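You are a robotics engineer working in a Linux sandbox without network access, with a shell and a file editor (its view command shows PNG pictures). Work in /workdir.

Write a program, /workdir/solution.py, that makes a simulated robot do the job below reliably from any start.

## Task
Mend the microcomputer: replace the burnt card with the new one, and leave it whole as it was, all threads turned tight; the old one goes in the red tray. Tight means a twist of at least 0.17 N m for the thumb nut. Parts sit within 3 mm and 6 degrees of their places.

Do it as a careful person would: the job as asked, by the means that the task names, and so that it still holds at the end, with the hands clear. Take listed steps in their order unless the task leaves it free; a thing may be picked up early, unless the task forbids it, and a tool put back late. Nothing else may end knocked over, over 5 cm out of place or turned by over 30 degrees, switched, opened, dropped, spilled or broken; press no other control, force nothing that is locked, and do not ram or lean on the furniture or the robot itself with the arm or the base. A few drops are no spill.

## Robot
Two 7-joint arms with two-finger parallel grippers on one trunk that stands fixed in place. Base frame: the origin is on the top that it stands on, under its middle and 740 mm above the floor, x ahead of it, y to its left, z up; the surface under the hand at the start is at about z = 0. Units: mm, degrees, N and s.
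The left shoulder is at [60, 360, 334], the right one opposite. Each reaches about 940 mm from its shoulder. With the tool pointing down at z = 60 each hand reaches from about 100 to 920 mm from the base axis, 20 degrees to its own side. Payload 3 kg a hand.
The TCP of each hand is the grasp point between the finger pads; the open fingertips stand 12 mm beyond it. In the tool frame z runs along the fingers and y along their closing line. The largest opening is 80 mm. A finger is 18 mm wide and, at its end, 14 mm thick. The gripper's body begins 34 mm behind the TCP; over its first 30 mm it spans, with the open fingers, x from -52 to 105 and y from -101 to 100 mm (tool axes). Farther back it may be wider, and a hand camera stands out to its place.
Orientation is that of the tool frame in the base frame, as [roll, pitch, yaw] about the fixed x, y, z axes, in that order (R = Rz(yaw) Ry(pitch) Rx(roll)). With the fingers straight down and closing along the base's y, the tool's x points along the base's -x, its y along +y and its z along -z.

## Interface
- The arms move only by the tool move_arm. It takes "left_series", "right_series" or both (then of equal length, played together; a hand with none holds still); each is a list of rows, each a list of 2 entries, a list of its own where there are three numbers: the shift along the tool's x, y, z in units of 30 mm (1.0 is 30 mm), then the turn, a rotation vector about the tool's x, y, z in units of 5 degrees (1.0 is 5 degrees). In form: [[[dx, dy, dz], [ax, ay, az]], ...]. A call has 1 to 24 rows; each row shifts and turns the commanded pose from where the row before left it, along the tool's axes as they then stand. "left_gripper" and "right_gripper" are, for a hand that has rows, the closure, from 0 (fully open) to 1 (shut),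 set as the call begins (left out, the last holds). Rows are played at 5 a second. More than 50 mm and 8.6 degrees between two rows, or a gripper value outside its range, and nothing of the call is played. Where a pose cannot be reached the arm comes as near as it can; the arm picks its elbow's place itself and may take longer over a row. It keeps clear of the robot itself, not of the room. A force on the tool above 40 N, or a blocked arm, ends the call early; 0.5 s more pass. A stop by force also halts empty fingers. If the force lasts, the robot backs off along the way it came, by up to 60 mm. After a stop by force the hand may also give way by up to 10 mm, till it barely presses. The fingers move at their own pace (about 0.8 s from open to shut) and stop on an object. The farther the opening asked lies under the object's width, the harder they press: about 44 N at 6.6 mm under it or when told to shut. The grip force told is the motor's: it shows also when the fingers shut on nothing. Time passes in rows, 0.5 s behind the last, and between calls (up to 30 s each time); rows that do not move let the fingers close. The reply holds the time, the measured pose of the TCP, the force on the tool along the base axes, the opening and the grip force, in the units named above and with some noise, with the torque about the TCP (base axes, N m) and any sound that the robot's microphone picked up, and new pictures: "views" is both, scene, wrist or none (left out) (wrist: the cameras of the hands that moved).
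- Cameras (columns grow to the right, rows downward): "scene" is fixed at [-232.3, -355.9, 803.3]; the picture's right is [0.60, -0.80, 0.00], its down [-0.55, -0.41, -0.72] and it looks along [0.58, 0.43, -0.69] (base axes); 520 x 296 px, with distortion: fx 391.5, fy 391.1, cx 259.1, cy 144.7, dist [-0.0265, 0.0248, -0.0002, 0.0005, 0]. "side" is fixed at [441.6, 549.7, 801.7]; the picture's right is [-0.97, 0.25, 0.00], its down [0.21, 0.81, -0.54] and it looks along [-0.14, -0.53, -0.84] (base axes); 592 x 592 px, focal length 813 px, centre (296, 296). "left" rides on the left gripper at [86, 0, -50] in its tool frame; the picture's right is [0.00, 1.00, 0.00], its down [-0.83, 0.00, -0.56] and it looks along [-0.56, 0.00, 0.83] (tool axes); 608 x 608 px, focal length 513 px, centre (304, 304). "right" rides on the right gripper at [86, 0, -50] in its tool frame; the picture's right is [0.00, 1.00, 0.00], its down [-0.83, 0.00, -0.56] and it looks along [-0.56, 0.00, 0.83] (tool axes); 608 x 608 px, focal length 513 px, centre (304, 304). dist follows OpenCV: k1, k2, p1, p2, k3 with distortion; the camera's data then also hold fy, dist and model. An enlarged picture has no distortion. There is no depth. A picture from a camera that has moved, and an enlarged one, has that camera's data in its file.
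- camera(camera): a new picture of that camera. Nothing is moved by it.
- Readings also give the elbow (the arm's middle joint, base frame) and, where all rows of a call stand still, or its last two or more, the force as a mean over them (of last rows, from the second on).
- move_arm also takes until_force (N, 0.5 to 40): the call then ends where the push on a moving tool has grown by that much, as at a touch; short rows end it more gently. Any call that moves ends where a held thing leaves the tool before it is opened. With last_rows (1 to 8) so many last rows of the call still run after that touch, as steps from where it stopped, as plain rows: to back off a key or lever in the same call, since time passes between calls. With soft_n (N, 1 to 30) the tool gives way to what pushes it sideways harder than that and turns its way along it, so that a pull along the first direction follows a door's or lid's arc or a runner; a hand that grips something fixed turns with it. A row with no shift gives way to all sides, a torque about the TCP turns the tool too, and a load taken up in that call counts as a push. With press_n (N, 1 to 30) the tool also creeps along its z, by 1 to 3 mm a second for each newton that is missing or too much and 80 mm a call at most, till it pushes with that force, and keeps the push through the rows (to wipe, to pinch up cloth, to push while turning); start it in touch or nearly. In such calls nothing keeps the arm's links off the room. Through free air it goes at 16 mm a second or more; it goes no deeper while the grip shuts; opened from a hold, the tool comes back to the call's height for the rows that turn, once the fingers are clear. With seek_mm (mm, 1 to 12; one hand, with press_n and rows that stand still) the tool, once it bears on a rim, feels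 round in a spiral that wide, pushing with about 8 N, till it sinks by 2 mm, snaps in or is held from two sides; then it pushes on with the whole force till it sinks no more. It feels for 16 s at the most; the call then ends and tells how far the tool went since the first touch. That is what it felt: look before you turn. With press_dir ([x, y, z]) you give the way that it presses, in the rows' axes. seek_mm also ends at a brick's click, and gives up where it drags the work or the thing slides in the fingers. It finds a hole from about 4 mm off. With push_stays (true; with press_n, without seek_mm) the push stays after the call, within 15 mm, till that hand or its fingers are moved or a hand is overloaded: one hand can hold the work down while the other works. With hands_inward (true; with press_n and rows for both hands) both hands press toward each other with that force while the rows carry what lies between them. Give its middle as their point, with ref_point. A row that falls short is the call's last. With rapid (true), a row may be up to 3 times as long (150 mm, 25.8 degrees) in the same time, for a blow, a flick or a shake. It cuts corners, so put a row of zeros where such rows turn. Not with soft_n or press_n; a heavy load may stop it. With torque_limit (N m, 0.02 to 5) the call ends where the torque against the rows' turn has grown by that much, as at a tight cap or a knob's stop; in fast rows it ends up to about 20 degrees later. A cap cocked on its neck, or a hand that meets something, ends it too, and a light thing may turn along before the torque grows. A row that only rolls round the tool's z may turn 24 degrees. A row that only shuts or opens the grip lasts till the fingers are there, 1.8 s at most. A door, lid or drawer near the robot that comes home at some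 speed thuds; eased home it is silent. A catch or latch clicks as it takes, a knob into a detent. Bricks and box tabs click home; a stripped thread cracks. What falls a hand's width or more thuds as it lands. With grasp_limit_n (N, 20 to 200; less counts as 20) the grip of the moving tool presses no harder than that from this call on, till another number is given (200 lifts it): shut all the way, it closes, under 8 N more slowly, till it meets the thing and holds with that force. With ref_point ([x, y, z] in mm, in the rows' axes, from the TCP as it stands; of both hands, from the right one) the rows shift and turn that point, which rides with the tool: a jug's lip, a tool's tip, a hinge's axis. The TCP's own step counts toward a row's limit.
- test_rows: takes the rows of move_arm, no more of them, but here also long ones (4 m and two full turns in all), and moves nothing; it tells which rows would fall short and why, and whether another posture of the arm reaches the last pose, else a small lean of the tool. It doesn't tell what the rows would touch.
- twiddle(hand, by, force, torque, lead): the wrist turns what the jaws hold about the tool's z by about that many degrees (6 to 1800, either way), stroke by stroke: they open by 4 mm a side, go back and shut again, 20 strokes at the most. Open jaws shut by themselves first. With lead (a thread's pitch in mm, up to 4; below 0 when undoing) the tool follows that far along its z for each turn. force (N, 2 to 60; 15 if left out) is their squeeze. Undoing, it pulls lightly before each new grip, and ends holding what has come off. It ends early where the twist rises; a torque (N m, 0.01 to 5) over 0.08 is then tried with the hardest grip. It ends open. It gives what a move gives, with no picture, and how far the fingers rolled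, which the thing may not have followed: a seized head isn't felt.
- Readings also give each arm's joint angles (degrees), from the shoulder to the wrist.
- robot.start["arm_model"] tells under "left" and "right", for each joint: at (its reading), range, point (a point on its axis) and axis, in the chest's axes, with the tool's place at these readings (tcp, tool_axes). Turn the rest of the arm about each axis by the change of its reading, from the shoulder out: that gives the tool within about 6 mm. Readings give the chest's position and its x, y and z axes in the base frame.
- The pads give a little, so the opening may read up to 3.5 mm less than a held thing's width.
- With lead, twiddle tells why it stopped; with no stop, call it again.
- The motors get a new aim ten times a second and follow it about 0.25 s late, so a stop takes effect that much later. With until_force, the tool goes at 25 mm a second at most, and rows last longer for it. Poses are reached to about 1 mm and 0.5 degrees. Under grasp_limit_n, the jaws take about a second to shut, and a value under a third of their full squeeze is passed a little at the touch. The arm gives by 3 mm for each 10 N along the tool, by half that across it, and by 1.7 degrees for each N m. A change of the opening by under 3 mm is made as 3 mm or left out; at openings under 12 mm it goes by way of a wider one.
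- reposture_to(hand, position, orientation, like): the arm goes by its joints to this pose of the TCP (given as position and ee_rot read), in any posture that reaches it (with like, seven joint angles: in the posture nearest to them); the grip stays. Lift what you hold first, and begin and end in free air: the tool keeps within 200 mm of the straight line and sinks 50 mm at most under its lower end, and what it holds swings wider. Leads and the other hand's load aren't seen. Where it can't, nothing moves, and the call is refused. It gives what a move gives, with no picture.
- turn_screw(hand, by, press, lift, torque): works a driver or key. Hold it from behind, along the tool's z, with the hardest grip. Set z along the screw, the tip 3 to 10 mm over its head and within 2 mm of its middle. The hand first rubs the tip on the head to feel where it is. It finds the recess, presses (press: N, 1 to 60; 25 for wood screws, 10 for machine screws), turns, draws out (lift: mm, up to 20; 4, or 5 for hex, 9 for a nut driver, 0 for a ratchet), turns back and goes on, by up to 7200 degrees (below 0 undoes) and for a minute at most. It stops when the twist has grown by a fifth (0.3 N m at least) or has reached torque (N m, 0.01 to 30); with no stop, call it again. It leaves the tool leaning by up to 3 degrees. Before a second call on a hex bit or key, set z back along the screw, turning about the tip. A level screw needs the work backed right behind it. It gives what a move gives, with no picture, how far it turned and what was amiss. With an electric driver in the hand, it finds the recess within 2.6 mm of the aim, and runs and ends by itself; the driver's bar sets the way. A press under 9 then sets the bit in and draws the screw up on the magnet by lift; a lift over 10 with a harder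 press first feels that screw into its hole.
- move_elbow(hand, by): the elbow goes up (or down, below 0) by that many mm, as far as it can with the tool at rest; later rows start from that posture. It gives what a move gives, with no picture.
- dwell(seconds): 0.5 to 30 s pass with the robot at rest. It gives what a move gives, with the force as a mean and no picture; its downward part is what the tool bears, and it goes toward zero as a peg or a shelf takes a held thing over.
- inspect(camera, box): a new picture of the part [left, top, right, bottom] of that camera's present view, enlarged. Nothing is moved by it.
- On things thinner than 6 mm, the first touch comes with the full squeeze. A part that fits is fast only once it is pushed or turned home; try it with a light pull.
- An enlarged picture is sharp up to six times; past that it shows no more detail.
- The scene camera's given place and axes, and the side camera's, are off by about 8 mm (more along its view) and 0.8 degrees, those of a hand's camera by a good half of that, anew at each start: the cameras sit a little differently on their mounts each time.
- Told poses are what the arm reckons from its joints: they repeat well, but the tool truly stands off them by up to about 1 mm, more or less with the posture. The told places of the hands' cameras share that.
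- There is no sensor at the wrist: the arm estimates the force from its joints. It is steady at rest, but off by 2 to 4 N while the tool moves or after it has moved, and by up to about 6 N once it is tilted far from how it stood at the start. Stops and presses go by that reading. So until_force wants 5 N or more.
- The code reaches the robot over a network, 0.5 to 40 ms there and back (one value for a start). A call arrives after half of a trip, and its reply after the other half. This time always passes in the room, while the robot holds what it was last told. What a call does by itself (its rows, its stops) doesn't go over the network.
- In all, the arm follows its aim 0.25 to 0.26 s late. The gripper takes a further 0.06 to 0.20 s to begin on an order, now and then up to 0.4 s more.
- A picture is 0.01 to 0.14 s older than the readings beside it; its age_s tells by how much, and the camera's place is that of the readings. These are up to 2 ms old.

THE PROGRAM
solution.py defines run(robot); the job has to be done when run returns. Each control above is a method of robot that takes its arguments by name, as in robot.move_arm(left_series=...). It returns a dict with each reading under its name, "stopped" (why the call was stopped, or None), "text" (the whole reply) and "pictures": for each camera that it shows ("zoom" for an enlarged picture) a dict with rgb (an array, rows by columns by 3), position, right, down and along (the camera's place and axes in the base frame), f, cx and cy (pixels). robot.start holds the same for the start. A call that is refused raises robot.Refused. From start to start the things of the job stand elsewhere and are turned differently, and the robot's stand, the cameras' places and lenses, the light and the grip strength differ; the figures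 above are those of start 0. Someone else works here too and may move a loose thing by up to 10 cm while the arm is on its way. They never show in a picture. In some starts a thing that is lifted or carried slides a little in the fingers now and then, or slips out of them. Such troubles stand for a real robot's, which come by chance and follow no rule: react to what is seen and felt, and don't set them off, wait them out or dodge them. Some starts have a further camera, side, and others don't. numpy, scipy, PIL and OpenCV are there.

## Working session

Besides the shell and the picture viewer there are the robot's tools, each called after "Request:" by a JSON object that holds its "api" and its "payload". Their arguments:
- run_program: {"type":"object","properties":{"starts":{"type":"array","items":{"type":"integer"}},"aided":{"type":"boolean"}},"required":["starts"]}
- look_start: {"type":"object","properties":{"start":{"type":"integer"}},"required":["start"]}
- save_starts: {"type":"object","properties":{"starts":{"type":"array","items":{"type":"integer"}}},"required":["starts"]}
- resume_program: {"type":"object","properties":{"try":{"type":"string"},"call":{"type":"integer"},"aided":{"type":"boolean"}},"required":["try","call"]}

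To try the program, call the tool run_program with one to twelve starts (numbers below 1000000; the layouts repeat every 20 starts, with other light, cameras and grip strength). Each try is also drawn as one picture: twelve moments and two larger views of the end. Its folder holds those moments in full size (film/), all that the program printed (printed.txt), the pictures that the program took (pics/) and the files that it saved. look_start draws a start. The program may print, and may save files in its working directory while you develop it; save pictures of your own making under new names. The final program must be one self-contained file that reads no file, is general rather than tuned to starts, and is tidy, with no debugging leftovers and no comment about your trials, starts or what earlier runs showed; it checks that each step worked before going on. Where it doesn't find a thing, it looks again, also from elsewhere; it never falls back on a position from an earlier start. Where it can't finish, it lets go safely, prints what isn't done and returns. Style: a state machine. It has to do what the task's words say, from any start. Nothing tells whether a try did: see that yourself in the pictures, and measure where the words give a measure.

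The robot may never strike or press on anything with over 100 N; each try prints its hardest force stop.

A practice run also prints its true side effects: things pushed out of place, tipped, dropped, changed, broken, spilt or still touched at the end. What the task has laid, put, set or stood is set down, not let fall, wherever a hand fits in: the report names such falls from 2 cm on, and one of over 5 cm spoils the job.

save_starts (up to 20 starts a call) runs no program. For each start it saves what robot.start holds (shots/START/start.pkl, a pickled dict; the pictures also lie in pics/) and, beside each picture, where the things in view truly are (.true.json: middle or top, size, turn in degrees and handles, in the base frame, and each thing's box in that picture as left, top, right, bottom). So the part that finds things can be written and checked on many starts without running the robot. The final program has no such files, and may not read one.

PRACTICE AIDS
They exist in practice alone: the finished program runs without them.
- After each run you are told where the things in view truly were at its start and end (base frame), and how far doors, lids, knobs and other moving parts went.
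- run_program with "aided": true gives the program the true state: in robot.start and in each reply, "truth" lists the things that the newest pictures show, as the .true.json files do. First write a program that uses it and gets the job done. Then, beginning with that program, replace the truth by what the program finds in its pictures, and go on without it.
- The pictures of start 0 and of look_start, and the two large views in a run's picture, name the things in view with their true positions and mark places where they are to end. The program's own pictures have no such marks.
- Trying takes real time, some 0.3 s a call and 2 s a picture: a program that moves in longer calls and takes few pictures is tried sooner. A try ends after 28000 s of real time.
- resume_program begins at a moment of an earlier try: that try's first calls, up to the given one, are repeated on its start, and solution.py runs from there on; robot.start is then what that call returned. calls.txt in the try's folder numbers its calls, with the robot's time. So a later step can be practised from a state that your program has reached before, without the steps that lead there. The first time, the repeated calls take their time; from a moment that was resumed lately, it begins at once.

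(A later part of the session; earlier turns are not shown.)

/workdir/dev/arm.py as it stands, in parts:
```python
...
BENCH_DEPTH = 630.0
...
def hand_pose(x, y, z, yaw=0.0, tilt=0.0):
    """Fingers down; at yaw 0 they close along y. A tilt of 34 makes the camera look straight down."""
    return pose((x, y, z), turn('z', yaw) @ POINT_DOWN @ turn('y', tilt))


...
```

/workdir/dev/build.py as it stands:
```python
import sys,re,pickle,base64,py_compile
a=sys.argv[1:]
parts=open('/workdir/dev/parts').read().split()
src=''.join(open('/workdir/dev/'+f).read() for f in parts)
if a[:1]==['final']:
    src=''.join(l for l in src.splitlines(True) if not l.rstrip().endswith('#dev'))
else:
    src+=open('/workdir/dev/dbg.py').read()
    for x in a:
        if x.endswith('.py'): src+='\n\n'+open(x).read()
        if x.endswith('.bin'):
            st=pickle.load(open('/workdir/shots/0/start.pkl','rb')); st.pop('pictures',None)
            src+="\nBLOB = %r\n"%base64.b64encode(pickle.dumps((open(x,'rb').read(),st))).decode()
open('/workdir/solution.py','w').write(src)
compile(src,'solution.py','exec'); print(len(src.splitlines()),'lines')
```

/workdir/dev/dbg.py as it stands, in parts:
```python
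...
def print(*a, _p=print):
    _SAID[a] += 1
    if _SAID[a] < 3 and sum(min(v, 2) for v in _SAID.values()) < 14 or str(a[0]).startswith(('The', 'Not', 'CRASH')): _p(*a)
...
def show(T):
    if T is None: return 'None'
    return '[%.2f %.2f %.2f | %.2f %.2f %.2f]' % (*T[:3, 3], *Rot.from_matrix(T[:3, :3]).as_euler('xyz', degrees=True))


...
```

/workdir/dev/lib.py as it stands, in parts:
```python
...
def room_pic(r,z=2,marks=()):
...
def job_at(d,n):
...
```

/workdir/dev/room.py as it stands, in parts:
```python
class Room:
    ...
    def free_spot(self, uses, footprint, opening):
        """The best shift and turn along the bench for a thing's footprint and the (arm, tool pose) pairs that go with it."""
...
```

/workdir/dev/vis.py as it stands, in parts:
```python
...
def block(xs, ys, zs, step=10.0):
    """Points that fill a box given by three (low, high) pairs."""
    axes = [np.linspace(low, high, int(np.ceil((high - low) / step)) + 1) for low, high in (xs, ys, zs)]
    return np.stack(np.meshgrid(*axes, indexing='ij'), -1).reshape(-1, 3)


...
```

Request:
{"api": "resume_program", "payload": {"try": "025_start129", "call": 218, "aided": true}}

```text
start 129: the program ran to its end; ended at 846 s after 160 calls; force stops 0; side effects: none; picture: runs/027_start129/film.png
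truly, at the start (base frame, mm): cage lid middle [180.0, 40.0, 115.0], turned -90.0 degrees; processor card middle [180.0, 82.0, 66.0], turned -90.0 degrees; new card middle [198.0, 197.0, 41.0], turned -109.0 degrees; program card middle [180.0, 26.0, 66.0], turned -90.0 degrees; serial card middle [180.0, -2.0, 66.0], turned -90.0 degrees; thumb nut middle [180.0, 112.0, 114.0], turned -90.0 degrees; thumb nut middle [180.0, -32.0, 114.0], turned -90.0 degrees; burnt card middle [180.0, 54.0, 66.0], turned -90.0 degrees; red tray top [161.0, -127.0, 4.0], turned 100.0 degrees; leaflet middle [426.0, 8.0, 133.0], turned -94.0 degrees; white rig board middle [323.0, -310.0, 11.0], turned -88.0 degrees; leaflet middle [540.0, -470.0, 133.0], turned -90.0 degrees
truly, at the end (base frame, mm): cage lid middle [452.0, 355.0, 13.0], turned -90.0 degrees; processor card middle [180.0, 82.0, 66.0], turned -90.0 degrees; new card middle [67.0, -130.0, 5.0], turned 101.0 degrees; program card middle [180.0, 26.0, 66.0], turned -90.0 degrees; serial card middle [180.0, -2.0, 66.0], turned -90.0 degrees; thumb nut middle [293.0, 276.0, 9.0], turned -92.0 degrees; thumb nut middle [259.0, -92.0, 9.0], turned -89.0 degrees; burnt card middle [168.0, -143.0, 7.0], turned -69.0 degrees; red tray top [161.0, -127.0, 4.0], turned 100.0 degrees; black cartridge middle [170.0, -926.0, 9.0], turned -84.0 degrees; pink chip case middle [167.0, -1004.0, 10.0], turned -95.0 degrees; white kit box left back ear middle [153.0, -1082.0, 2.0], turned to 0.0 degrees (shut 90.0, open 0.0); white kit box left side middle [58.0, -1082.0, 2.0], turned to 0.0 degrees (shut 90.0, open 0.0); teal t-shirt middle [205.0, 740.0, 24.0], its own corners (two of the hem, then the upper outer ends) [[221.0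, 731.0, 28.0], [13.0, 774.0, 2.0], [135.0, 842.0, 1.0], [216.0, 838.0, 69.0]], the middle of its top edge [137.0, 893.0, 24.0], 21% lying open; white kit box left lid wing middle [247.0, -1092.0, 2.0], turned to 0.0 degrees (shut 90.0, open 0.0); white kit box left front ear middle [-40.0, -1082.0, 2.0], turned to -0.0 degrees (shut 90.0, open 0.0)
truly, parts that move: white kit box left back ear turns from 90 (shut) to 0 (open) degrees: 0 at the start, 0 to 0 on the way, 0 at the end; white kit box left side turns from 90 (shut) to 0 (open) degrees: 0 at the start, 0 to 0 on the way, 0 at the end; white kit box left lid wing turns from 90 (shut) to 0 (open) degrees: 0 at the start, 0 to 0 on the way, 0 at the end; white kit box left front ear turns from 90 (shut) to 0 (open) degrees: -0 at the start, -0 to -0 on the way, -0 at the end
put the new card in its slot: the new card cannot be drawn out of the cage
put the new card in its slot: the new card cannot be drawn out of the cage
put the new card in its slot: the right hand did not get where it was sent
put the new card in its slot: the right hand did not get where it was sent
put the new card in its slot: the new card slipped out of the fingers
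put the new card in its slot: the left hand did not get where it was sent
put the new card in its slot: the left hand did not get where it was sent
Not done: put the new card in its slot; press the new card home; put the lid on; set the right nut on its stud; tighten the right nut; set the left nut on its stud; tighten the left nut; take the hands away
```

```bash
cd /workdir/dev; cat lq.sh; ./lq.sh 027_start129 218 400 210
```

```text
#!/bin/bash
# lg.sh run from to [width]  : compact log between call numbers
awk -v a=${2:-0} -v b=${3:-99999} '{ if (match($0,/^  #[0-9]+/)) n=substr($0,4,RLENGTH-3)+0; if (n>=a && n<=b) print }' /workdir/runs/$1/log.txt | grep -v ' picture ' | sed -e 's/ q\[[^]]*\]//' -e 's/stopped in row [0-9]* ([a-z]* hand): //' -e 's/the force on the tool changed by as much as was asked[^|]*/TOUCH/' -e 's/the torque grew by the amount asked[^|]*/TORQUE/' -e 's/stops so far: [0-9]*, the hardest at [0-9]* N//' -e 's/^ *//' -e 's/\.00\b//g' | grep -v -E "refit|TRUE (cage|lid|.* nut)|in hand" | cut -c1-${4:-150}
#219 t407.8 R travel<views_of<locate p[183.1 50.5 267.0] y119.9 F[0.5, -0.9, 0.2] T-0.07 w79.9 hardest press of base, trunk or arm so far: 38 N | stops so far: 1
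#221 t410.4 R travel<views_of<locate p[177.8 51.0 266.7] y39.7 F[1.9, -0.8, -0.3] T-0.06 w79.9 hardest press of base, trunk or arm so far: 38 N | stops so far: 1
examine new card [180.9  53.4 117. ] 0.84 [150.75 58.09 66.42 | 152.75 59.18 -41.56]
#223 t422.8 R travel<views_of<places_to_examine p[247.8 54.0 291.0] y180.4 F[-0.3, 0.0, -1.1] T-0.17 w79.9 hardest press of base, trunk or arm so far: 38 N | stops so far: 1
#225 t425.4 R travel<views_of<places_to_examine p[191.9 -12.5 289.4] y99.6 F[1.2, -0.2, 0.8] T-0.08 w79.9 hardest press of base, trunk or arm so far: 38 N | stops so far: 1
#227 t430.7 R travel<views_of<locate p[164.9 47.8 240.5] y100.3 F[-0.5, -0.3, 1.0] T-0.08 w79.9 hardest press of base, trunk or arm so far: 38 N | stops so far: 1
#229 t433.3 R travel<views_of<locate p[167.5 51.1 240.5] y180.0 F[0.0, 0.3, -0.4] T-0.01 w79.9 hardest press of base, trunk or arm so far: 38 N | stops so far: 1
examine new card [164.29  51.29  90.92] 1.22 [157.80 51.04 93.03 | 30.94 -29.90 -43.14]
TRUE new card [181.   53.9  67. ] err [ 1.  -0.1  0. ] yaw -43.1/-117.0 tilt 42.0/42
grip right 155.9 tight 102 [161.20 58 96.99 | -150.10 0.82 -132.67]
pinch right 82.0 worst 92 20 [158.25 51.08 105.29 | 180 18 -26.50]
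#231 t443.6 R travel<fish<take p[171.2 44.2 150.1] y153.6 F[0.1, -0.3, 2.3] T0.09 w19.8 hardest press of base, trunk or arm so far: 38 N | stops so far: 1
#232 t444.4 R go<travel<fish p[170.2 46.0 148.4] y153.6 F[0.2, -1.5, 0.6] T0.01 w19.8 hardest press of base, trunk or arm so far: 38 N | stops so far: 1
#233 t445.3 R go<approach<fish p[167.7 46.0 139.0] y153.6 F[0.8, -1.3, 0.5] T0.09 w19.8 hardest press of base, trunk or arm so far: 38 N | stops so far: 1
#234 t447.1 R feel<approach<fish p[159.5 50.3 110.5] y153.5 F[1.3, 0.0, 1.5] T0.21 w19.8 hardest press of base, trunk or arm so far: 38 N | stops so far: 1
#235 t448.4 R feel<approach<fish p[158.4 51.0 105.1] y153.5 F[1.6, 0.2, 1.5] T0.17 w19.8 hardest press of base, trunk or arm so far: 38 N | stops so far: 1
#236 t449.3 R shut<fish<take p[158.7 52.0 106.2] y153.4 F[-0.5, -0.2, 1.6] T-0.11 w9.6 hardest press of base, trunk or arm so far: 38 N | stops so far: 1
#237 t451.1 R feel<fish<take p[159.1 51.5 122.8] y153.4 F[1.6, -1.2, -1.4] T-0.09 w0.0 hardest press of base, trunk or arm so far: 38 N | stops so far: 1 | the held thing left the tool; the commanded pose is no
#238 t452.3 R open<fish<take p[159.1 51.5 122.7] y153.4 F[1.8, -1.0, -1.3] T-0.11 w20.1 hardest press of base, trunk or arm so far: 38 N | stops so far: 1
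TROUBLE put the new card in its slot the new card cannot be drawn out of the cage
#239 t453.2 R open<back_off p[159.1 51.5 122.6] y153.4 F[1.7, -1.1, -1.4] T-0.12 w30.0 hardest press of base, trunk or arm so far: 38 N | stops so far: 1
#240 t455.5 R feel<back_off p[158.8 51.1 168.6] y153.4 F[1.2, -1.5, -2.3] T-0.26 w30.0 hardest press of base, trunk or arm so far: 38 N | stops so far: 1
STATE put the new card in its slot call 240
#241 t457.7 R travel<views_of<locate p[165.7 48.4 236.1] y119.9 F[0.2, -0.8, -0.7] T-0.04 w79.9 hardest press of base, trunk or arm so far: 38 N | stops so far: 1
#243 t460.3 R travel<views_of<locate p[166.0 53.0 237.8] y200.2 F[0.4, 0.2, -0.4] T-0.02 w79.9 hardest press of base, trunk or arm so far: 38 N | stops so far: 1
examine new card [163.11  51.7   87.08] 1.33 [157.55 49.80 93.27 | 29.83 -28.11 -40.42]
TRUE new card [179.7  53.8  66.5] err [ 0.7 -0.2 -0.5] yaw -40.4/-115.0 tilt 40.1/40
grip right 142.4 tight 95 [158.21 53.78 97.18 | -151.89 -0.15 -130.50]
pinch right 82.9 worst 115 20 [150.73 56.03 99.34 | 180 18 -25.30]
#245 t470.9 R travel<fish<take p[163.7 50.2 149.1] y154.6 F[0.3, -0.7, 0.1] T0.05 w20.5 hardest press of base, trunk or arm so far: 38 N | stops so far: 1
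#246 t471.6 R go<travel<fish p[163.6 49.7 142.4] y154.6 F[0.9, -0.2, 0.0] T0.11 w20.5 hardest press of base, trunk or arm so far: 38 N | stops so far: 1
#247 t472.6 R go<approach<fish p[160.1 51.9 132.7] y154.7 F[0.3, -2.1, 0.9] T0.09 w20.5 hardest press of base, trunk or arm so far: 38 N | stops so far: 1
#248 t474.3 R feel<approach<fish p[155.1 54.5 113.4] y154.6 F[0.6, -1.9, 0.7] T0.06 w20.1 hardest press of base, trunk or arm so far: 38 N | stops so far: 1 | TOUCH
#249 t475.1 R go<approach<fish p[155.6 54.0 114.6] y154.7 F[1.2, -1.1, -0.8] T-0.03 w20.5 hardest press of base, trunk or arm so far: 38 N | stops so far: 1
#250 t476.0 R shut<fish<take p[155.5 54.0 114.6] y154.7 F[1.0, -1.1, -0.4] T-0.01 w0.0 hardest press of base, trunk or arm so far: 38 N | stops so far: 1
#251 t477.1 R open<fish<take p[155.5 53.9 114.5] y154.7 F[1.0, -1.3, -0.6] T-0.02 w20.1 hardest press of base, trunk or arm so far: 38 N | stops so far: 1
TROUBLE put the new card in its slot the new card cannot be drawn out of the cage
#252 t478.1 R open<back_off p[154.9 52.7 115.3] y154.6 F[-1.7, -4.6, 3.0] T-0.03 w29.4 hardest press of base, trunk or arm so far: 38 N | stops so far: 1
#253 t480.6 R feel<back_off p[155.5 54.1 160.2] y154.7 F[0.2, -2.1, -2.3] T-0.28 w30.0 hardest press of base, trunk or arm so far: 38 N | stops so far: 1
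STATE put the new card in its slot call 253
#254 t482.7 R travel<views_of<locate p[164.5 47.8 236.9] y119.8 F[0.6, -0.3, -1.4] T-0.04 w79.9 hardest press of base, trunk or arm so far: 38 N | stops so far: 1
#256 t485.2 R travel<views_of<locate p[166.0 52.3 237.0] y200.2 F[0.8, -1.1, 0.5] T-0.11 w79.9 hardest press of base, trunk or arm so far: 38 N | stops so far: 1
examine new card [162.62  50.71  87.15] 1.34 [157.40 49.89 93.15 | 29.74 -28.14 -40.26]
TRUE new card [179.6  53.9  66.4] err [ 0.6 -0.1 -0.6] yaw -40.3/-115.0 tilt 40.0/40
grip right 142.3 tight 94 [158.05 53.88 97.05 | -151.86 -0.23 -130.39]
pinch right 87.5 worst 144 20 [168.26 42.62 107.86 | 180 18 -25.18]
#258 t494.9 R travel<fish<take p[180.6 35.5 151.0] y154.7 F[-0.9, -0.5, 0.3] T0.09 w19.8 hardest press of base, trunk or arm so far: 38 N | stops so far: 1
#259 t495.8 R go<approach<fish p[177.4 38.8 140.9] y154.8 F[0.9, -2.1, 1.3] T0.11 w19.8 hardest press of base, trunk or arm so far: 38 N | stops so far: 1
#260 t497.9 R feel<approach<fish p[170.6 41.8 115.8] y155.1 F[0.6, -0.3, 1.8] T0.08 w19.8 hardest press of base, trunk or arm so far: 38 N | stops so far: 1 | TOUCH
#261 t498.6 R go<approach<fish p[171.4 41.0 117.8] y155.1 F[-0.6, -1.0, -0.9] T-0.05 w19.8 hardest press of base, trunk or arm so far: 38 N | stops so far: 1
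#262 t499.8 R shut<fish<take p[171.4 41.0 117.7] y155.1 F[-0.3, -1.1, -0.5] T-0.07 w0.0 hardest press of base, trunk or arm so far: 38 N | stops so far: 1
#263 t500.9 R open<fish<take p[171.4 41.0 117.7] y155.1 F[-0.6, -1.1, -0.8] T-0.04 w20.1 hardest press of base, trunk or arm so far: 38 N | stops so far: 1
TROUBLE put the new card in its slot the new card cannot be drawn out of the cage
#264 t501.8 R open<back_off p[171.4 41.0 117.7] y155.1 F[-0.3, -1.0, -0.5] T-0.04 w30.0 hardest press of base, trunk or arm so far: 38 N | stops so far: 1
#265 t504.2 R feel<back_off p[171.5 40.7 162.8] y155.2 F[0.5, -0.3, -1.7] T-0.15 w30.0 hardest press of base, trunk or arm so far: 38 N | stops so far: 1
STATE put the new card in its slot call 265
#266 t506.2 R travel<views_of<locate p[163.7 47.7 237.2] y119.6 F[1.9, -2.8, -1.6] T-0.17 w79.9 hardest press of base, trunk or arm so far: 38 N | stops so far: 1
#268 t508.8 R travel<views_of<locate p[165.8 52.3 236.5] y200.3 F[1.3, -1.0, -1.0] T0.02 w79.9 hardest press of base, trunk or arm so far: 38 N | stops so far: 1
examine new card [162.46  50.8   87.03] 1.29 [157.46 49.21 92.92 | 29.70 -27.71 -39.64]
TRUE new card [179.4  53.6  66. ] err [ 1.4 -0.4 -1. ] yaw -39.6/-115.0 tilt 39.7/40
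grip right 143.2 tight 95 [158.09 53.19 96.83 | -152.29 -0.26 -129.78]
pinch right 91.1 worst 175 20 [157.69 49.46 102.38 | 180 0 -24.78]
#270 t518.0 R travel<fish<take p[158.2 49.6 150.1] y154.9 F[0.5, -0.3, 0.7] T0.02 w20.5 hardest press of base, trunk or arm so far: 38 N | stops so far: 1
#271 t518.7 R go<travel<fish p[157.7 49.7 147.7] y155.3 F[0.5, -1.4, 1.0] T0.06 w20.5 hardest press of base, trunk or arm so far: 38 N | stops so far: 1
#272 t519.6 R go<approach<fish p[157.7 49.2 137.2] y155.6 F[0.5, -2.1, 1.9] T0.16 w20.5 hardest press of base, trunk or arm so far: 38 N | stops so far: 1
#273 t521.4 R feel<approach<fish p[156.9 49.2 108.1] y155.1 F[1.1, -0.8, 0.1] T0.08 w20.5 hardest press of base, trunk or arm so far: 38 N | stops so far: 1
#274 t522.7 R feel<approach<fish p[158.1 49.7 102.8] y155.1 F[1.5, -0.3, 0.1] T0.12 w20.5 hardest press of base, trunk or arm so far: 38 N | stops so far: 1
#275 t523.9 R shut<fish<take p[157.9 51.1 105.5] y155.1 F[-1.1, 1.0, 2.6] T-0.04 w10.2 hardest press of base, trunk or arm so far: 38 N | stops so far: 1
#276 t529.2 R feel<fish<take p[158.3 49.0 162.5] y155.1 F[1.5, -0.6, -2.4] T-0.16 w7.6 hardest press of base, trunk or arm so far: 38 N | stops so far: 1
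#277 t532.1 R feel<fish<take p[158.3 49.2 192.8] y155.1 F[0.8, -1.8, -1.2] T-0.24 w7.6 hardest press of base, trunk or arm so far: 38 N | stops so far: 1
routes [ 583.  518. 1264. 1223.  594.  598.  603.  611.  570. 1227. 1378. 1342.  589.  603.  610.  613.  555.]
#278 t533.1 R go<rise<travel p[158.5 49.0 207.1] y155.1 F[0.8, -0.3, -2.2] T-0.16 w7.6 hardest press of base, trunk or arm so far: 38 N | stops so far: 1
#279 t536.6 R travel<fish<take p[22.3 149.1 359.5] y150.1 F[2.7, -0.9, -2.2] T0.14 w7.6 right hand out of reach, approached as far as the arm can: row 15 (row 15: the arm would meet the robot's body; short by 1
#280 t550.1 R travel<fish<take p[158.1 49.9 207.0] y155.3 F[0.7, 0.7, 0.5] T-0.02 w7.6 hardest press of base, trunk or arm so far: 38 N | stops so far: 1
TROUBLE put the new card in its slot the right hand did not get where it was sent
#281 t555.2 R back_off p[158.4 49.0 319.8] y155.3 F[1.8, -0.4, -2.3] T-0.26 w7.6 hardest press of base, trunk or arm so far: 38 N | stops so far: 1
#282 t557.3 R swing<back_off p[180.0 39.3 320.0] y89.6 F[-0.7, -0.1, -0.3] T0.07 w7.6 hardest press of base, trunk or arm so far: 38 N | stops so far: 1
STATE put the new card in its slot call 282
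spot [-60 164 0 | 0 0 180]
routes [1102. 1238. 1314. 1277. 1136.  595.  614.  624.  599. 1272. 1401. 1343.  597.  593.  615.  624.  584.]
#283 t563.0 R travel<touch_bench<put_down p[190.1 48.6 360.0] y180.1 F[1.3, -2.7, -0.4] T0.22 w7.6 hardest press of base, trunk or arm so far: 38 N | stops so far: 1
#284 t566.0 R travel<touch_bench<put_down p[132.3 74.5 359.9] y180.0 F[3.8, -1.7, 0.7] T0.16 w7.6 right hand out of reach, approached as far as the arm can: row 4 (row 4: the arm would meet the robot's body; sh
#285 t579.2 R travel<touch_bench<put_down p[186.1 45.0 247.1] y89.6 F[1.5, 0.0, -1.1] T-0.09 w7.6 hardest press of base, trunk or arm so far: 38 N | stops so far: 1
#286 t582.7 R travel<touch_bench<put_down p[180.7 39.7 320.3] y89.6 F[-0.5, -0.3, -1.1] T-0.24 w7.6 hardest press of base, trunk or arm so far: 38 N | stops so far: 1
TROUBLE put the new card in its slot the right hand did not get where it was sent
#287 t583.8 R raise_elbow<back_off p[180.6 39.5 319.8] y89.6 F[1.3, -1.4, -1.8] T-0.12 w7.6 right hand out of reach, approached as far as the arm can: row 1 | hardest press of base, trunk or arm so far: 38 N | 
#288 t585.5 R swing<back_off p[181.2 39.0 319.7] y89.6 F[-0.7, -1.7, 0.0] T0.13 w7.6 hardest press of base, trunk or arm so far: 38 N | stops so far: 1
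STATE put the new card in its slot call 288
spot [-60 -172 0 | 0 0 180]
routes [ 576.  623.  623.  619.  615. 1114. 1219. 1277. 1107.  615.  621.  600.  603. 1122. 1436. 1455. 1186.]
#289 t588.6 R travel<touch_bench<put_down p[44.5 -78.9 360.9] y140.3 F[2.2, 0.2, 0.4] T-0.09 w7.6 right hand out of reach, approached as far as the arm can: row 11 (row 11: the arm would meet the robot's body; 
#290 t598.1 R travel<touch_bench<put_down p[181.5 39.0 320.3] y89.5 F[1.2, -0.4, -1.3] T-0.1 w7.6 hardest press of base, trunk or arm so far: 38 N | stops so far: 1
TROUBLE put the new card in its slot the right hand did not get where it was sent
#291 t598.8 R swing<back_off p[180.5 39.1 319.9] y89.5 F[0.1, -2.4, -0.7] T-0.07 w7.6 hardest press of base, trunk or arm so far: 38 N | stops so far: 1
STATE put the new card in its slot call 291
spot [-60 164 0 | 0 0 180]
routes [1092. 1238. 1314. 1277. 1131.  594.  615.  624.  599. 1272. 1401. 1338.  598.  593.  615.  623.  584.]
#292 t604.5 R travel<touch_bench<put_down p[189.6 48.0 360.0] y180.0 F[2.7, -2.8, -2.7] T0.13 w7.6 hardest press of base, trunk or arm so far: 38 N | stops so far: 1
#293 t607.6 R travel<touch_bench<put_down p[131.7 74.6 360.1] y179.9 F[3.2, -2.2, -0.3] T0.14 w7.6 right hand out of reach, approached as far as the arm can: row 4 (row 4: the arm would meet the robot's body; s
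#294 t620.8 R travel<touch_bench<put_down p[186.3 44.2 246.9] y89.8 F[1.2, -2.4, -1.3] T-0.27 w7.6 hardest press of base, trunk or arm so far: 38 N | stops so far: 1
#295 t624.3 R travel<touch_bench<put_down p[181.4 38.8 319.6] y89.9 F[1.0, -0.8, -1.0] T-0.18 w7.6 hardest press of base, trunk or arm so far: 38 N | stops so far: 1
TROUBLE put the new card in its slot the right hand did not get where it was sent
#296 t625.5 R raise_elbow<back_off p[180.5 39.4 319.9] y89.8 F[1.6, -1.9, -0.9] T0.0 w7.6 right hand out of reach, approached as far as the arm can: row 1 | hardest press of base, trunk or arm so far: 38 N | st
#297 t627.2 R swing<back_off p[180.6 38.9 320.0] y89.4 F[-0.5, -0.7, 0.0] T0.15 w7.6 hardest press of base, trunk or arm so far: 38 N | stops so far: 1
STATE put the new card in its slot call 297
spot [-60 -172 0 | 0 0 180]
routes [ 576.  623.  623.  619.  615. 1110. 1211. 1273. 1103.  615.  621.  599.  603. 1118. 1432. 1455. 1186.]
#298 t629.1 R travel<touch_bench<put_down p[110.3 -23.0 359.9] y116.4 F[1.7, 1.6, 0.8] T-0.07 w0.0 heard: thud | hardest press of base, trunk or arm so far: 38 N | stops so far: 1 | the held thing left the tool
TROUBLE put the new card in its slot the new card slipped out of the fingers
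STATE put the new card in its slot call 298
routes [ 544.  515.  524.  554.  595.  607.  592.  538.  517.  514. 1105. 1325.  628.  619. 1137.  533.  516.]
#299 t633.5 R travel<views_of<locate p[139.8 12.9 156.8] y60.0 F[2.0, -1.1, 1.1] T-0.11 w79.9 hardest press of base, trunk or arm so far: 38 N | stops so far: 1
#301 t637.5 R travel<views_of<locate p[155.3 -42.1 159.0] y160.0 F[-0.4, -1.7, -0.2] T-0.09 w79.9 hardest press of base, trunk or arm so far: 38 N | stops so far: 1
examine new card [115.98 -28.38  15.  ] 0.58 [144.72 -0.23 87 | 50.20 -77.22 -40.74]
routes [ 448.  195.  196.  500.  598.  634. 1197.  257.  196.  218.  228. 1113.  625. 1231. 1432. 1080.  232.]
#303 t647.3 R travel<views_of<places_to_examine p[134.5 4.7 295.0] y60.1 F[1.6, -1.6, 0.2] T-0.14 w79.9 hardest press of base, trunk or arm so far: 38 N | stops so far: 1
#305 t651.4 R travel<views_of<places_to_examine p[221.8 -118.8 263.2] y139.9 F[1.2, 1.2, 0.1] T0.08 w79.9 hardest press of base, trunk or arm so far: 38 N | stops so far: 1
#306 t652.6 R raise_elbow<travel<views_of p[221.6 -118.7 263.4] y139.8 F[-0.1, -0.1, -0.7] T0.01 w79.9 right hand out of reach, approached as far as the arm can: row 1 | hardest press of base, trunk or arm so f
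#308 t658.4 R travel<withdraw<use p[181.1 39.5 359.7] y89.4 F[0.5, -2.3, -0.1] T-0.06 w79.9 hardest press of base, trunk or arm so far: 38 N | stops so far: 1
#309 t660.8 R swing<stand_by<withdraw p[439.6 -360.8 400.4] y0.2 F[1.0, 2.2, 0.1] T-0.1 w79.9 hardest press of base, trunk or arm so far: 38 N | stops so far: 1
#310 t664.0 R swing<stand_by<withdraw p[111.8 -947.8 400.3] y-85.0 F[3.6, -0.6, 0.9] T-0.01 w79.9 hardest press of base, trunk or arm so far: 38 N | stops so far: 1
#311 t667.9 L swing<use<views_of p[439.8 359.8 400.6] y0.1 F[0.8, 2.1, -1.1] T-0.04 w79.9 hardest press of base, trunk or arm so far: 38 N | stops so far: 1
#312 t670.6 L swing<use<views_of p[180.3 39.7 359.9] y-90.5 F[0.4, 2.1, -0.4] T-0.01 w79.9 hardest press of base, trunk or arm so far: 38 N | stops so far: 1
#313 t672.8 L travel<views_of<locate p[108.5 -130.9 157.1] y-139.8 F[0.8, 1.8, 0.2] T-0.06 w79.9 hardest press of base, trunk or arm so far: 38 N | stops so far: 1
routes [1157.  231.  232.  484. 1187. 1383. 1444. 1314.  303.  274.  237.  590.  631. 1479. 1494. 1339.  288.]
#315 t678.2 L travel<views_of<locate p[204.3 -118.0 149.8] y-17.6 F[0.0, 1.5, 1.5] T0.0 w79.9 hardest press of base, trunk or arm so far: 38 N | stops so far: 1
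#316 t679.9 L travel<views_of<locate p[170.1 -158.8 149.5] y-0.2 F[0.8, 2.7, -0.1] T0.23 w79.9 hardest press of base, trunk or arm so far: 38 N | stops so far: 1
#317 t680.6 L go<travel<views_of p[169.8 -157.9 132.2] y-0.1 F[-0.1, 1.2, 1.1] T0.15 w79.9 hardest press of base, trunk or arm so far: 38 N | stops so far: 1
examine new card [  76.22 -158.23   12.92] 1.29 [76.06 -167.53 13.30 | 90.55 -23.18 8.73]
TRUE new card [  70.6 -133.    13.6] err [ 0.6  0.  -0.4] yaw 8.7/10.0 tilt 90.5/90
drag left 106.8 [67.98 -116.16 31.06 | 180 0 -20] [58.42 -139.26 31.06 | 180 0 -20]
routes [1326.  495.  495. 1089. 1293. 1493. 1517. 1469. 1281.  478.  489.  618. 1194. 1520. 1541. 1461. 1112.]
#319 t689.3 L go<rise<travel p[170.2 -158.2 150.1] y-0.2 F[1.8, 0.8, -0.7] T-0.1 w79.9 hardest press of base, trunk or arm so far: 38 N | stops so far: 1
#320 t694.7 L travel<drag<take p[247.8 -82.4 149.7] y-138.0 F[-0.9, 0.9, 0.3] T-0.13 w11.9 hardest press of base, trunk or arm so far: 38 N | stops so far: 1
#321 t698.8 L travel<drag<take p[66.7 -115.1 310.0] y-199.8 F[0.2, 1.0, 0.0] T-0.13 w11.9 hardest press of base, trunk or arm so far: 38 N | stops so far: 1
#322 t701.9 L go<travel<drag p[68.0 -116.0 212.2] y-199.9 F[-0.1, 0.3, 1.2] T-0.04 w11.9 left hand out of reach, approached as far as the arm can: row 6 (row 6: the arm would meet the robot's body; short by 20.
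#323 t706.4 L go<travel<drag p[66.6 -114.7 310.3] y-199.8 F[0.5, 1.0, 0.6] T-0.19 w11.9 hardest press of base, trunk or arm so far: 38 N | stops so far: 1
TROUBLE put the new card in its slot the left hand did not get where it was sent
#324 t707.3 L open<back_off p[66.6 -114.7 310.2] y-199.9 F[0.4, 1.0, 0.7] T-0.17 w21.8 hardest press of base, trunk or arm so far: 38 N | stops so far: 1
#325 t708.5 L raise_elbow<back_off p[66.1 -115.7 310.1] y-199.8 F[-0.1, 1.1, -0.1] T-0.04 w21.8 left hand out of reach, approached as far as the arm can: row 1 | hardest press of base, trunk or arm so far: 38 N
#326 t711.2 L swing<back_off p[181.0 40.0 320.2] y-90.3 F[0.3, 0.8, 0.0] T0.1 w21.8 hardest press of base, trunk or arm so far: 38 N | stops so far: 1
STATE put the new card in its slot call 326
#327 t712.2 L travel<withdraw<use p[180.3 39.8 359.7] y-90.4 F[-0.4, 1.3, -0.2] T-0.14 w21.8 hardest press of base, trunk or arm so far: 38 N | stops so far: 1
#328 t714.9 L swing<stand_by<withdraw p[440.3 359.9 399.6] y0.3 F[0.0, 0.5, -0.8] T-0.09 w21.8 hardest press of base, trunk or arm so far: 38 N | stops so far: 1
#329 t718.2 L swing<stand_by<withdraw p[111.5 947.9 400.0] y85.0 F[-0.8, 0.6, -0.4] T-0.07 w21.8 hardest press of base, trunk or arm so far: 38 N | stops so far: 1
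#330 t721.4 R swing<use<insert p[439.7 -359.4 400.6] y0.0 F[1.8, -2.2, -0.8] T-0.11 w79.9 hardest press of base, trunk or arm so far: 38 N | stops so far: 1
#331 t724.1 R swing<use<insert p[180.4 39.9 360.3] y89.3 F[1.8, -1.2, -0.2] T-0.06 w79.9 hardest press of base, trunk or arm so far: 38 N | stops so far: 1
drag left 109.8 [67.98 -116.16 31.06 | 180 0 -20] [58.42 -139.26 31.06 | 180 0 -20]
#332 t725.4 R travel<withdraw<use p[180.8 39.6 360.3] y89.7 F[2.8, -1.4, 0.2] T-0.05 w79.9 hardest press of base, trunk or arm so far: 38 N | stops so far: 1
#333 t728.2 R swing<stand_by<withdraw p[439.8 -359.7 400.2] y-0.1 F[2.1, -0.9, 0.6] T0.02 w79.9 hardest press of base, trunk or arm so far: 38 N | stops so far: 1
#334 t732.1 R swing<stand_by<withdraw p[112.2 -947.2 399.9] y-84.8 F[1.2, 0.0, -0.2] T0.04 w79.9 hardest press of base, trunk or arm so far: 38 N | stops so far: 1
#335 t735.3 L swing<use<drag p[440.0 359.8 399.6] y0.2 F[0.3, 0.4, 1.1] T0.02 w21.8 hardest press of base, trunk or arm so far: 38 N | stops so far: 1
#336 t738.0 L swing<use<drag p[180.1 39.8 360.1] y-90.5 F[-0.2, 1.5, 1.8] T-0.02 w21.8 hardest press of base, trunk or arm so far: 38 N | stops so far: 1
routes [ 488.  463.  495.  623.  628.  625.  546.  459.  459.  462.  517. 1369.  637.  647. 1370.  496.  459.]
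#337 t743.4 L travel<drag<take p[97.0 -111.1 189.6] y-200.0 F[-0.3, 1.3, -0.6] T-0.25 w11.9 hardest press of base, trunk or arm so far: 38 N | stops so far: 1
#338 t744.8 L travel<drag<take p[68.7 -116.4 310.3] y-199.9 F[-0.7, 0.8, -1.2] T-0.14 w11.9 hardest press of base, trunk or arm so far: 38 N | stops so far: 1
#339 t748.2 L go<travel<drag p[67.8 -116.1 212.4] y-199.9 F[0.6, 1.2, 0.9] T-0.08 w11.9 left hand out of reach, approached as far as the arm can: row 6 (row 6: the arm would meet the robot's body; short by 20.0
#340 t752.6 L go<travel<drag p[68.9 -116.1 310.3] y-199.9 F[0.5, 0.9, -0.7] T-0.21 w11.9 hardest press of base, trunk or arm so far: 38 N | stops so far: 1
TROUBLE put the new card in its slot the left hand did not get where it was sent
#341 t753.6 L open<back_off p[68.9 -116.2 310.3] y-199.9 F[0.4, 0.8, -0.7] T-0.22 w21.8 hardest press of base, trunk or arm so far: 38 N | stops so far: 1
#342 t754.8 L raise_elbow<back_off p[69.0 -116.2 310.3] y-199.9 F[0.1, 0.2, -0.1] T-0.14 w21.8 left hand out of reach, approached as far as the arm can: row 1 | hardest press of base, trunk or arm so far: 38 N 
#343 t757.5 L swing<back_off p[181.0 40.0 320.0] y-90.3 F[-1.0, 1.2, 0.7] T0.02 w21.8 hardest press of base, trunk or arm so far: 38 N | stops so far: 1
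STATE put the new card in its slot call 343
#344 t758.4 L travel<withdraw<use p[180.1 39.2 360.6] y-90.4 F[-0.3, 0.0, -0.3] T-0.25 w21.8 hardest press of base, trunk or arm so far: 38 N | stops so far: 1
#345 t761.1 L swing<stand_by<withdraw p[440.3 360.1 400.3] y-0.0 F[-0.3, -1.0, 0.6] T0.0 w21.8 hardest press of base, trunk or arm so far: 38 N | stops so far: 1
#346 t764.3 L swing<stand_by<withdraw p[111.3 947.9 400.0] y84.9 F[1.2, -0.6, -0.2] T-0.11 w21.8 hardest press of base, trunk or arm so far: 38 N | stops so far: 1
#347 t768.2 R swing<use<insert p[440.4 -360.6 400.3] y0.1 F[0.4, -0.6, 0.3] T0.0 w79.9 hardest press of base, trunk or arm so far: 38 N | stops so far: 1
#348 t771.0 R swing<use<insert p[180.7 40.1 359.6] y89.5 F[4.1, -1.5, 1.1] T0.05 w79.9 hardest press of base, trunk or arm so far: 38 N | stops so far: 1
drag left 117.4 [76.38 -155.35 34.87 | 180 20 70] [66.81 -178.45 34.87 | 180 20 70]
#349 t772.3 R travel<withdraw<use p[180.5 38.7 360.5] y89.4 F[3.0, 0.2, -0.3] T-0.03 w79.9 hardest press of base, trunk or arm so far: 38 N | stops so far: 1
#350 t775.0 R swing<stand_by<withdraw p[440.0 -360.2 400.3] y0.1 F[0.6, 1.0, 0.0] T-0.14 w79.9 hardest press of base, trunk or arm so far: 38 N | stops so far: 1
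#351 t778.2 R swing<stand_by<withdraw p[111.4 -948.1 400.3] y-85.0 F[0.9, -0.9, -0.8] T-0.08 w79.9 hardest press of base, trunk or arm so far: 38 N | stops so far: 1
#352 t781.4 L swing<use<drag p[439.5 360.0 399.7] y-0.1 F[0.2, 0.9, 1.3] T-0.09 w21.8 hardest press of base, trunk or arm so far: 38 N | stops so far: 1
#353 t784.2 L swing<use<drag p[180.4 39.4 359.9] y-90.5 F[1.0, 0.8, -0.2] T-0.04 w21.8 hardest press of base, trunk or arm so far: 38 N | stops so far: 1
routes [ 492.  250.  473.  586.  603.  599.  467.  249.  248.  248. 1099. 1243.  647.  624. 1096.  271.  248.]
#354 t788.1 L travel<drag<take p[75.1 -154.3 149.8] y-109.7 F[0.9, 0.4, -0.4] T-0.15 w11.9 hardest press of base, trunk or arm so far: 38 N | stops so far: 1
#355 t789.5 L go<travel<drag p[77.2 -155.9 80.3] y-110.0 F[0.4, 0.7, 0.0] T0.11 w11.9 hardest press of base, trunk or arm so far: 38 N | stops so far: 1
#356 t792.0 L feel<drag<take p[76.2 -155.5 42.5] y-110.1 F[0.5, 1.2, 0.5] T0.02 w11.9 hardest press of base, trunk or arm so far: 38 N | stops so far: 1
#357 t796.4 L feel<drag<take p[76.4 -155.3 37.9] y-110.1 F[0.2, 0.6, 0.3] T0.11 w11.9 hardest press of base, trunk or arm so far: 38 N | stops so far: 1
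#358 t797.7 L feel<drag<take p[76.4 -155.1 41.1] y-110.1 F[1.5, 1.5, -0.5] T-0.1 w11.9 hardest press of base, trunk or arm so far: 38 N | stops so far: 1
TROUBLE put the new card in its slot the left hand did not get where it was sent
#359 t798.7 L open<back_off p[76.4 -155.1 41.1] y-110.1 F[1.4, 1.5, -0.4] T-0.09 w21.8 hardest press of base, trunk or arm so far: 38 N | stops so far: 1
#360 t801.0 L feel<back_off p[76.1 -155.2 86.3] y-110.1 F[0.4, 1.3, -0.7] T-0.12 w21.8 hardest press of base, trunk or arm so far: 38 N | stops so far: 1
#361 t806.7 L back_off p[76.0 -155.1 183.5] y-110.1 F[0.2, 0.9, 0.3] T-0.05 w21.8 left hand out of reach, approached as far as the arm can: row 6 (row 6: the arm would meet the robot's body; short by 19.0 mm an
#362 t807.4 L back_off p[76.1 -155.1 183.3] y-110.1 F[0.3, 0.9, 0.5] T-0.04 w21.8 left hand out of reach, approached as far as the arm can: row 1 (row 1: the arm would meet the robot's body; short by 20.0 mm an
STATE put the new card in its slot call 362
routes [ 488.  248.  469.  584.  600.  596.  460.  246.  245.  247. 1113. 1258.  645.  622. 1100.  268.  245.]
#363 t811.0 L travel<withdraw<use p[180.5 39.8 360.3] y-90.4 F[0.1, -0.6, 0.3] T-0.1 w21.8 hardest press of base, trunk or arm so far: 38 N | stops so far: 1
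#364 t812.0 L raise_elbow<travel<withdraw p[180.4 39.5 360.6] y-90.5 F[0.8, 0.6, 0.1] T-0.19 w21.8 left hand out of reach, approached as far as the arm can: row 1 | hardest press of base, trunk or arm so far: 3
#365 t815.3 L swing<stand_by<withdraw p[439.8 360.8 399.8] y0.0 F[-0.2, 0.1, 0.5] T-0.04 w21.8 hardest press of base, trunk or arm so far: 38 N | stops so far: 1
#366 t818.6 L swing<stand_by<withdraw p[110.8 948.0 400.1] y84.8 F[1.0, 1.2, 1.1] T0.0 w21.8 hardest press of base, trunk or arm so far: 38 N | stops so far: 1
#367 t821.8 R swing<use<insert p[440.3 -359.7 399.7] y0.2 F[2.4, -2.2, -1.1] T-0.03 w79.9 hardest press of base, trunk or arm so far: 38 N | stops so far: 1
#368 t824.6 R swing<use<insert p[180.9 39.8 359.4] y89.7 F[2.6, -2.4, 0.3] T-0.01 w79.9 hardest press of base, trunk or arm so far: 38 N | stops so far: 1
#369 t827.0 R travel<views_of<locate p[121.7 -78.3 150.3] y59.7 F[1.9, 1.7, 1.3] T0.01 w79.9 hardest press of base, trunk or arm so far: 38 N | stops so far: 1
#370 t827.7 R go<travel<views_of p[121.6 -79.2 130.6] y60.2 F[0.5, -0.7, 4.3] T0.09 w79.9 hardest press of base, trunk or arm so far: 38 N | stops so far: 1
routes [ 579. 1161.  614.  607.  595.  595. 1197. 1259. 1221. 1151.  605.  548.  572.  604. 1473. 1474. 1259.]
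#372 t829.8 R go<rise<travel p[121.1 -79.2 349.9] y60.2 F[1.4, -1.0, 0.9] T-0.21 w79.9 hardest press of base, trunk or arm so far: 38 N | stops so far: 1
#373 t831.3 R travel<views_of<locate p[14.6 -1.8 349.2] y60.2 F[1.6, -1.9, 0.8] T-0.24 w79.9 right hand out of reach, approached as far as the arm can: row 5 (row 5: the arm would meet the robot's body; short b
#374 t837.1 R travel<views_of<locate p[122.0 -79.8 350.3] y60.2 F[1.3, -0.7, 3.1] T-0.12 w79.9 hardest press of base, trunk or arm so far: 38 N | stops so far: 1
TROUBLE put the new card in its slot the right hand did not get where it was sent
#375 t838.9 R swing<back_off p[180.7 39.9 319.7] y89.7 F[-0.5, -3.7, 0.2] T-0.1 w79.9 hardest press of base, trunk or arm so far: 38 N | stops so far: 1
#376 t839.9 R travel<withdraw<give_up p[180.7 38.8 360.8] y89.6 F[1.1, 0.1, -2.0] T-0.18 w79.9 hardest press of base, trunk or arm so far: 38 N | stops so far: 1
#377 t842.6 R swing<stand_by<withdraw p[440.4 -360.6 400.1] y-0.2 F[1.1, 0.7, 1.7] T-0.02 w79.9 hardest press of base, trunk or arm so far: 38 N | stops so far: 1
#378 t845.8 R swing<stand_by<withdraw p[111.4 -947.8 400.0] y-84.9 F[2.6, 0.5, 0.0] T0.02 w79.9 hardest press of base, trunk or arm so far: 38 N | stops so far: 1
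END
```

View /workdir/runs/027_start129/film.png

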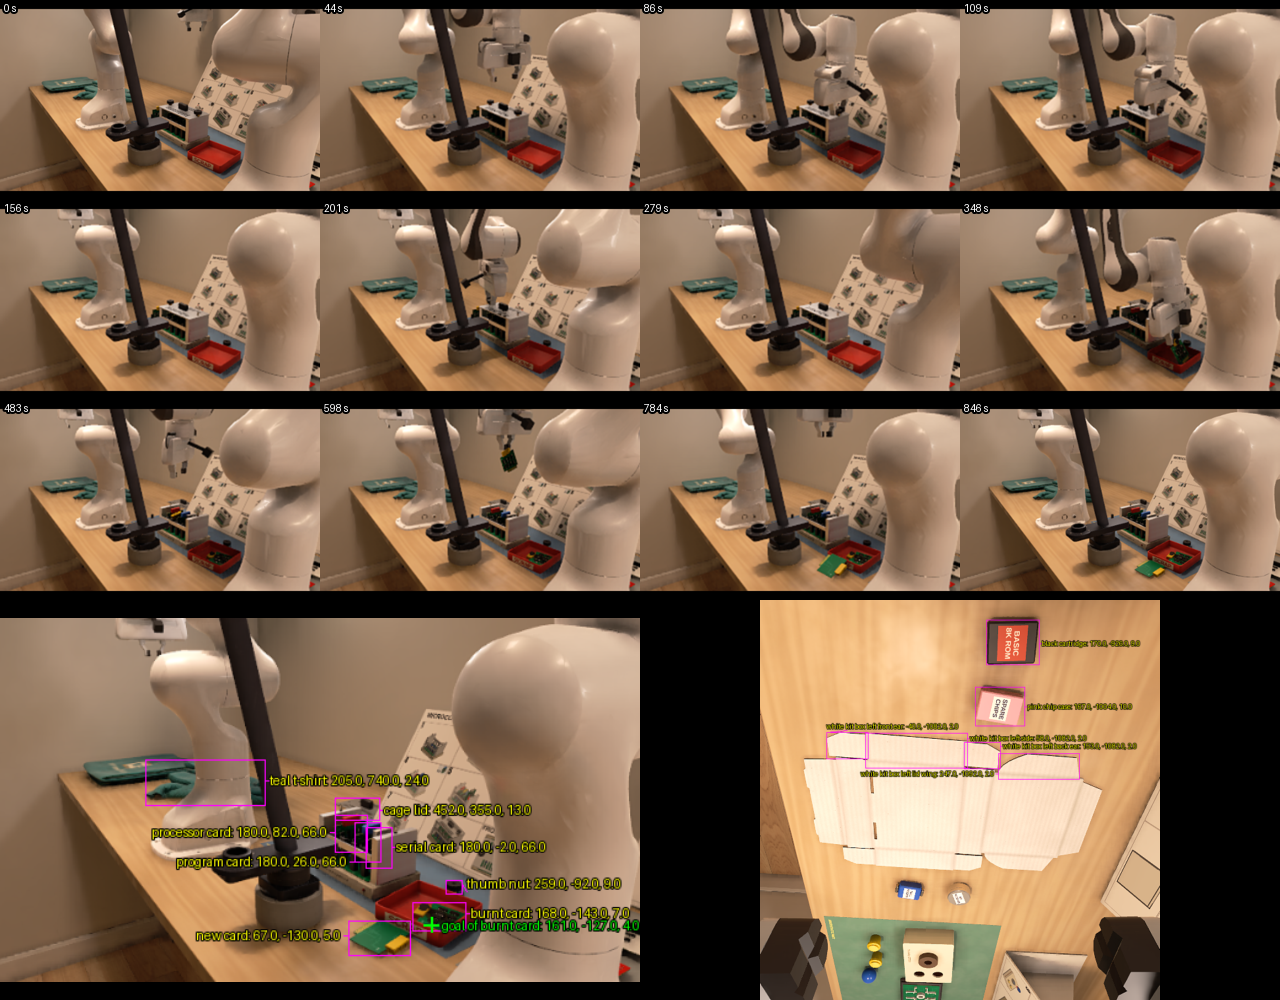

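```bash
cd /workdir/dev; sed -i "s/| grep -v -E \"refit/| sed -e 's\/hardest press of base, trunk or arm so far: [0-9]* N | stops so far: [0-9]*\/\/' | grep -v -E \"refit/" lq.sh; cat > t28.py <<'EOF'
job=job_at('027_start129',282); r=job.room
r.fixed[(r.xy[...,0]<-40)|(r.xy[...,0]>BENCH_DEPTH)]=r.WALL; r.grown={}
arm=job.right; low=hand_pose(0,0,40); marks=[]
for fp in (block((-50,50),(-60,60),(0,0)),block((-40,40),(-40,40),(0,0)),block((-25,25),(-40,40),(0,0))):
    s=r.free_spot([(arm,low)],fp,50); print(show(s)); 
    if s is not None: marks.append(s[:3,3])
cv2.imwrite('/tmp/m.png',room_pic(r,3,marks))
EOF
./py < t28.py
```

```text
[308.00 356.00 0.00 | 0.00 0.00 90.00]
[308.00 356.00 0.00 | 0.00 0.00 90.00]
[308.00 356.00 0.00 | 0.00 0.00 90.00]
```

View /tmp/m.png

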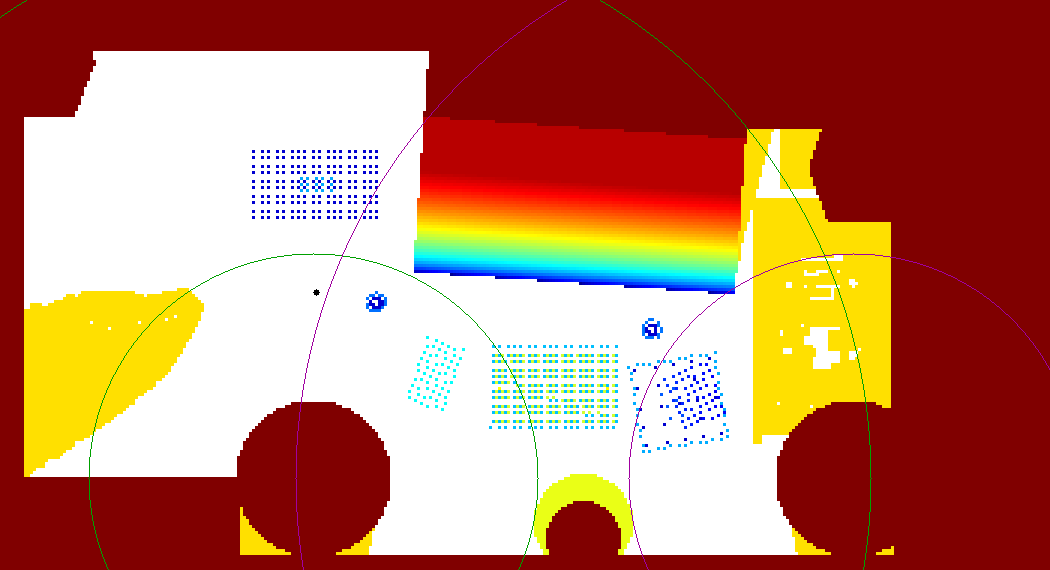

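```bash
cd /workdir/dev; python build.py
```

```text
2215 lines
```

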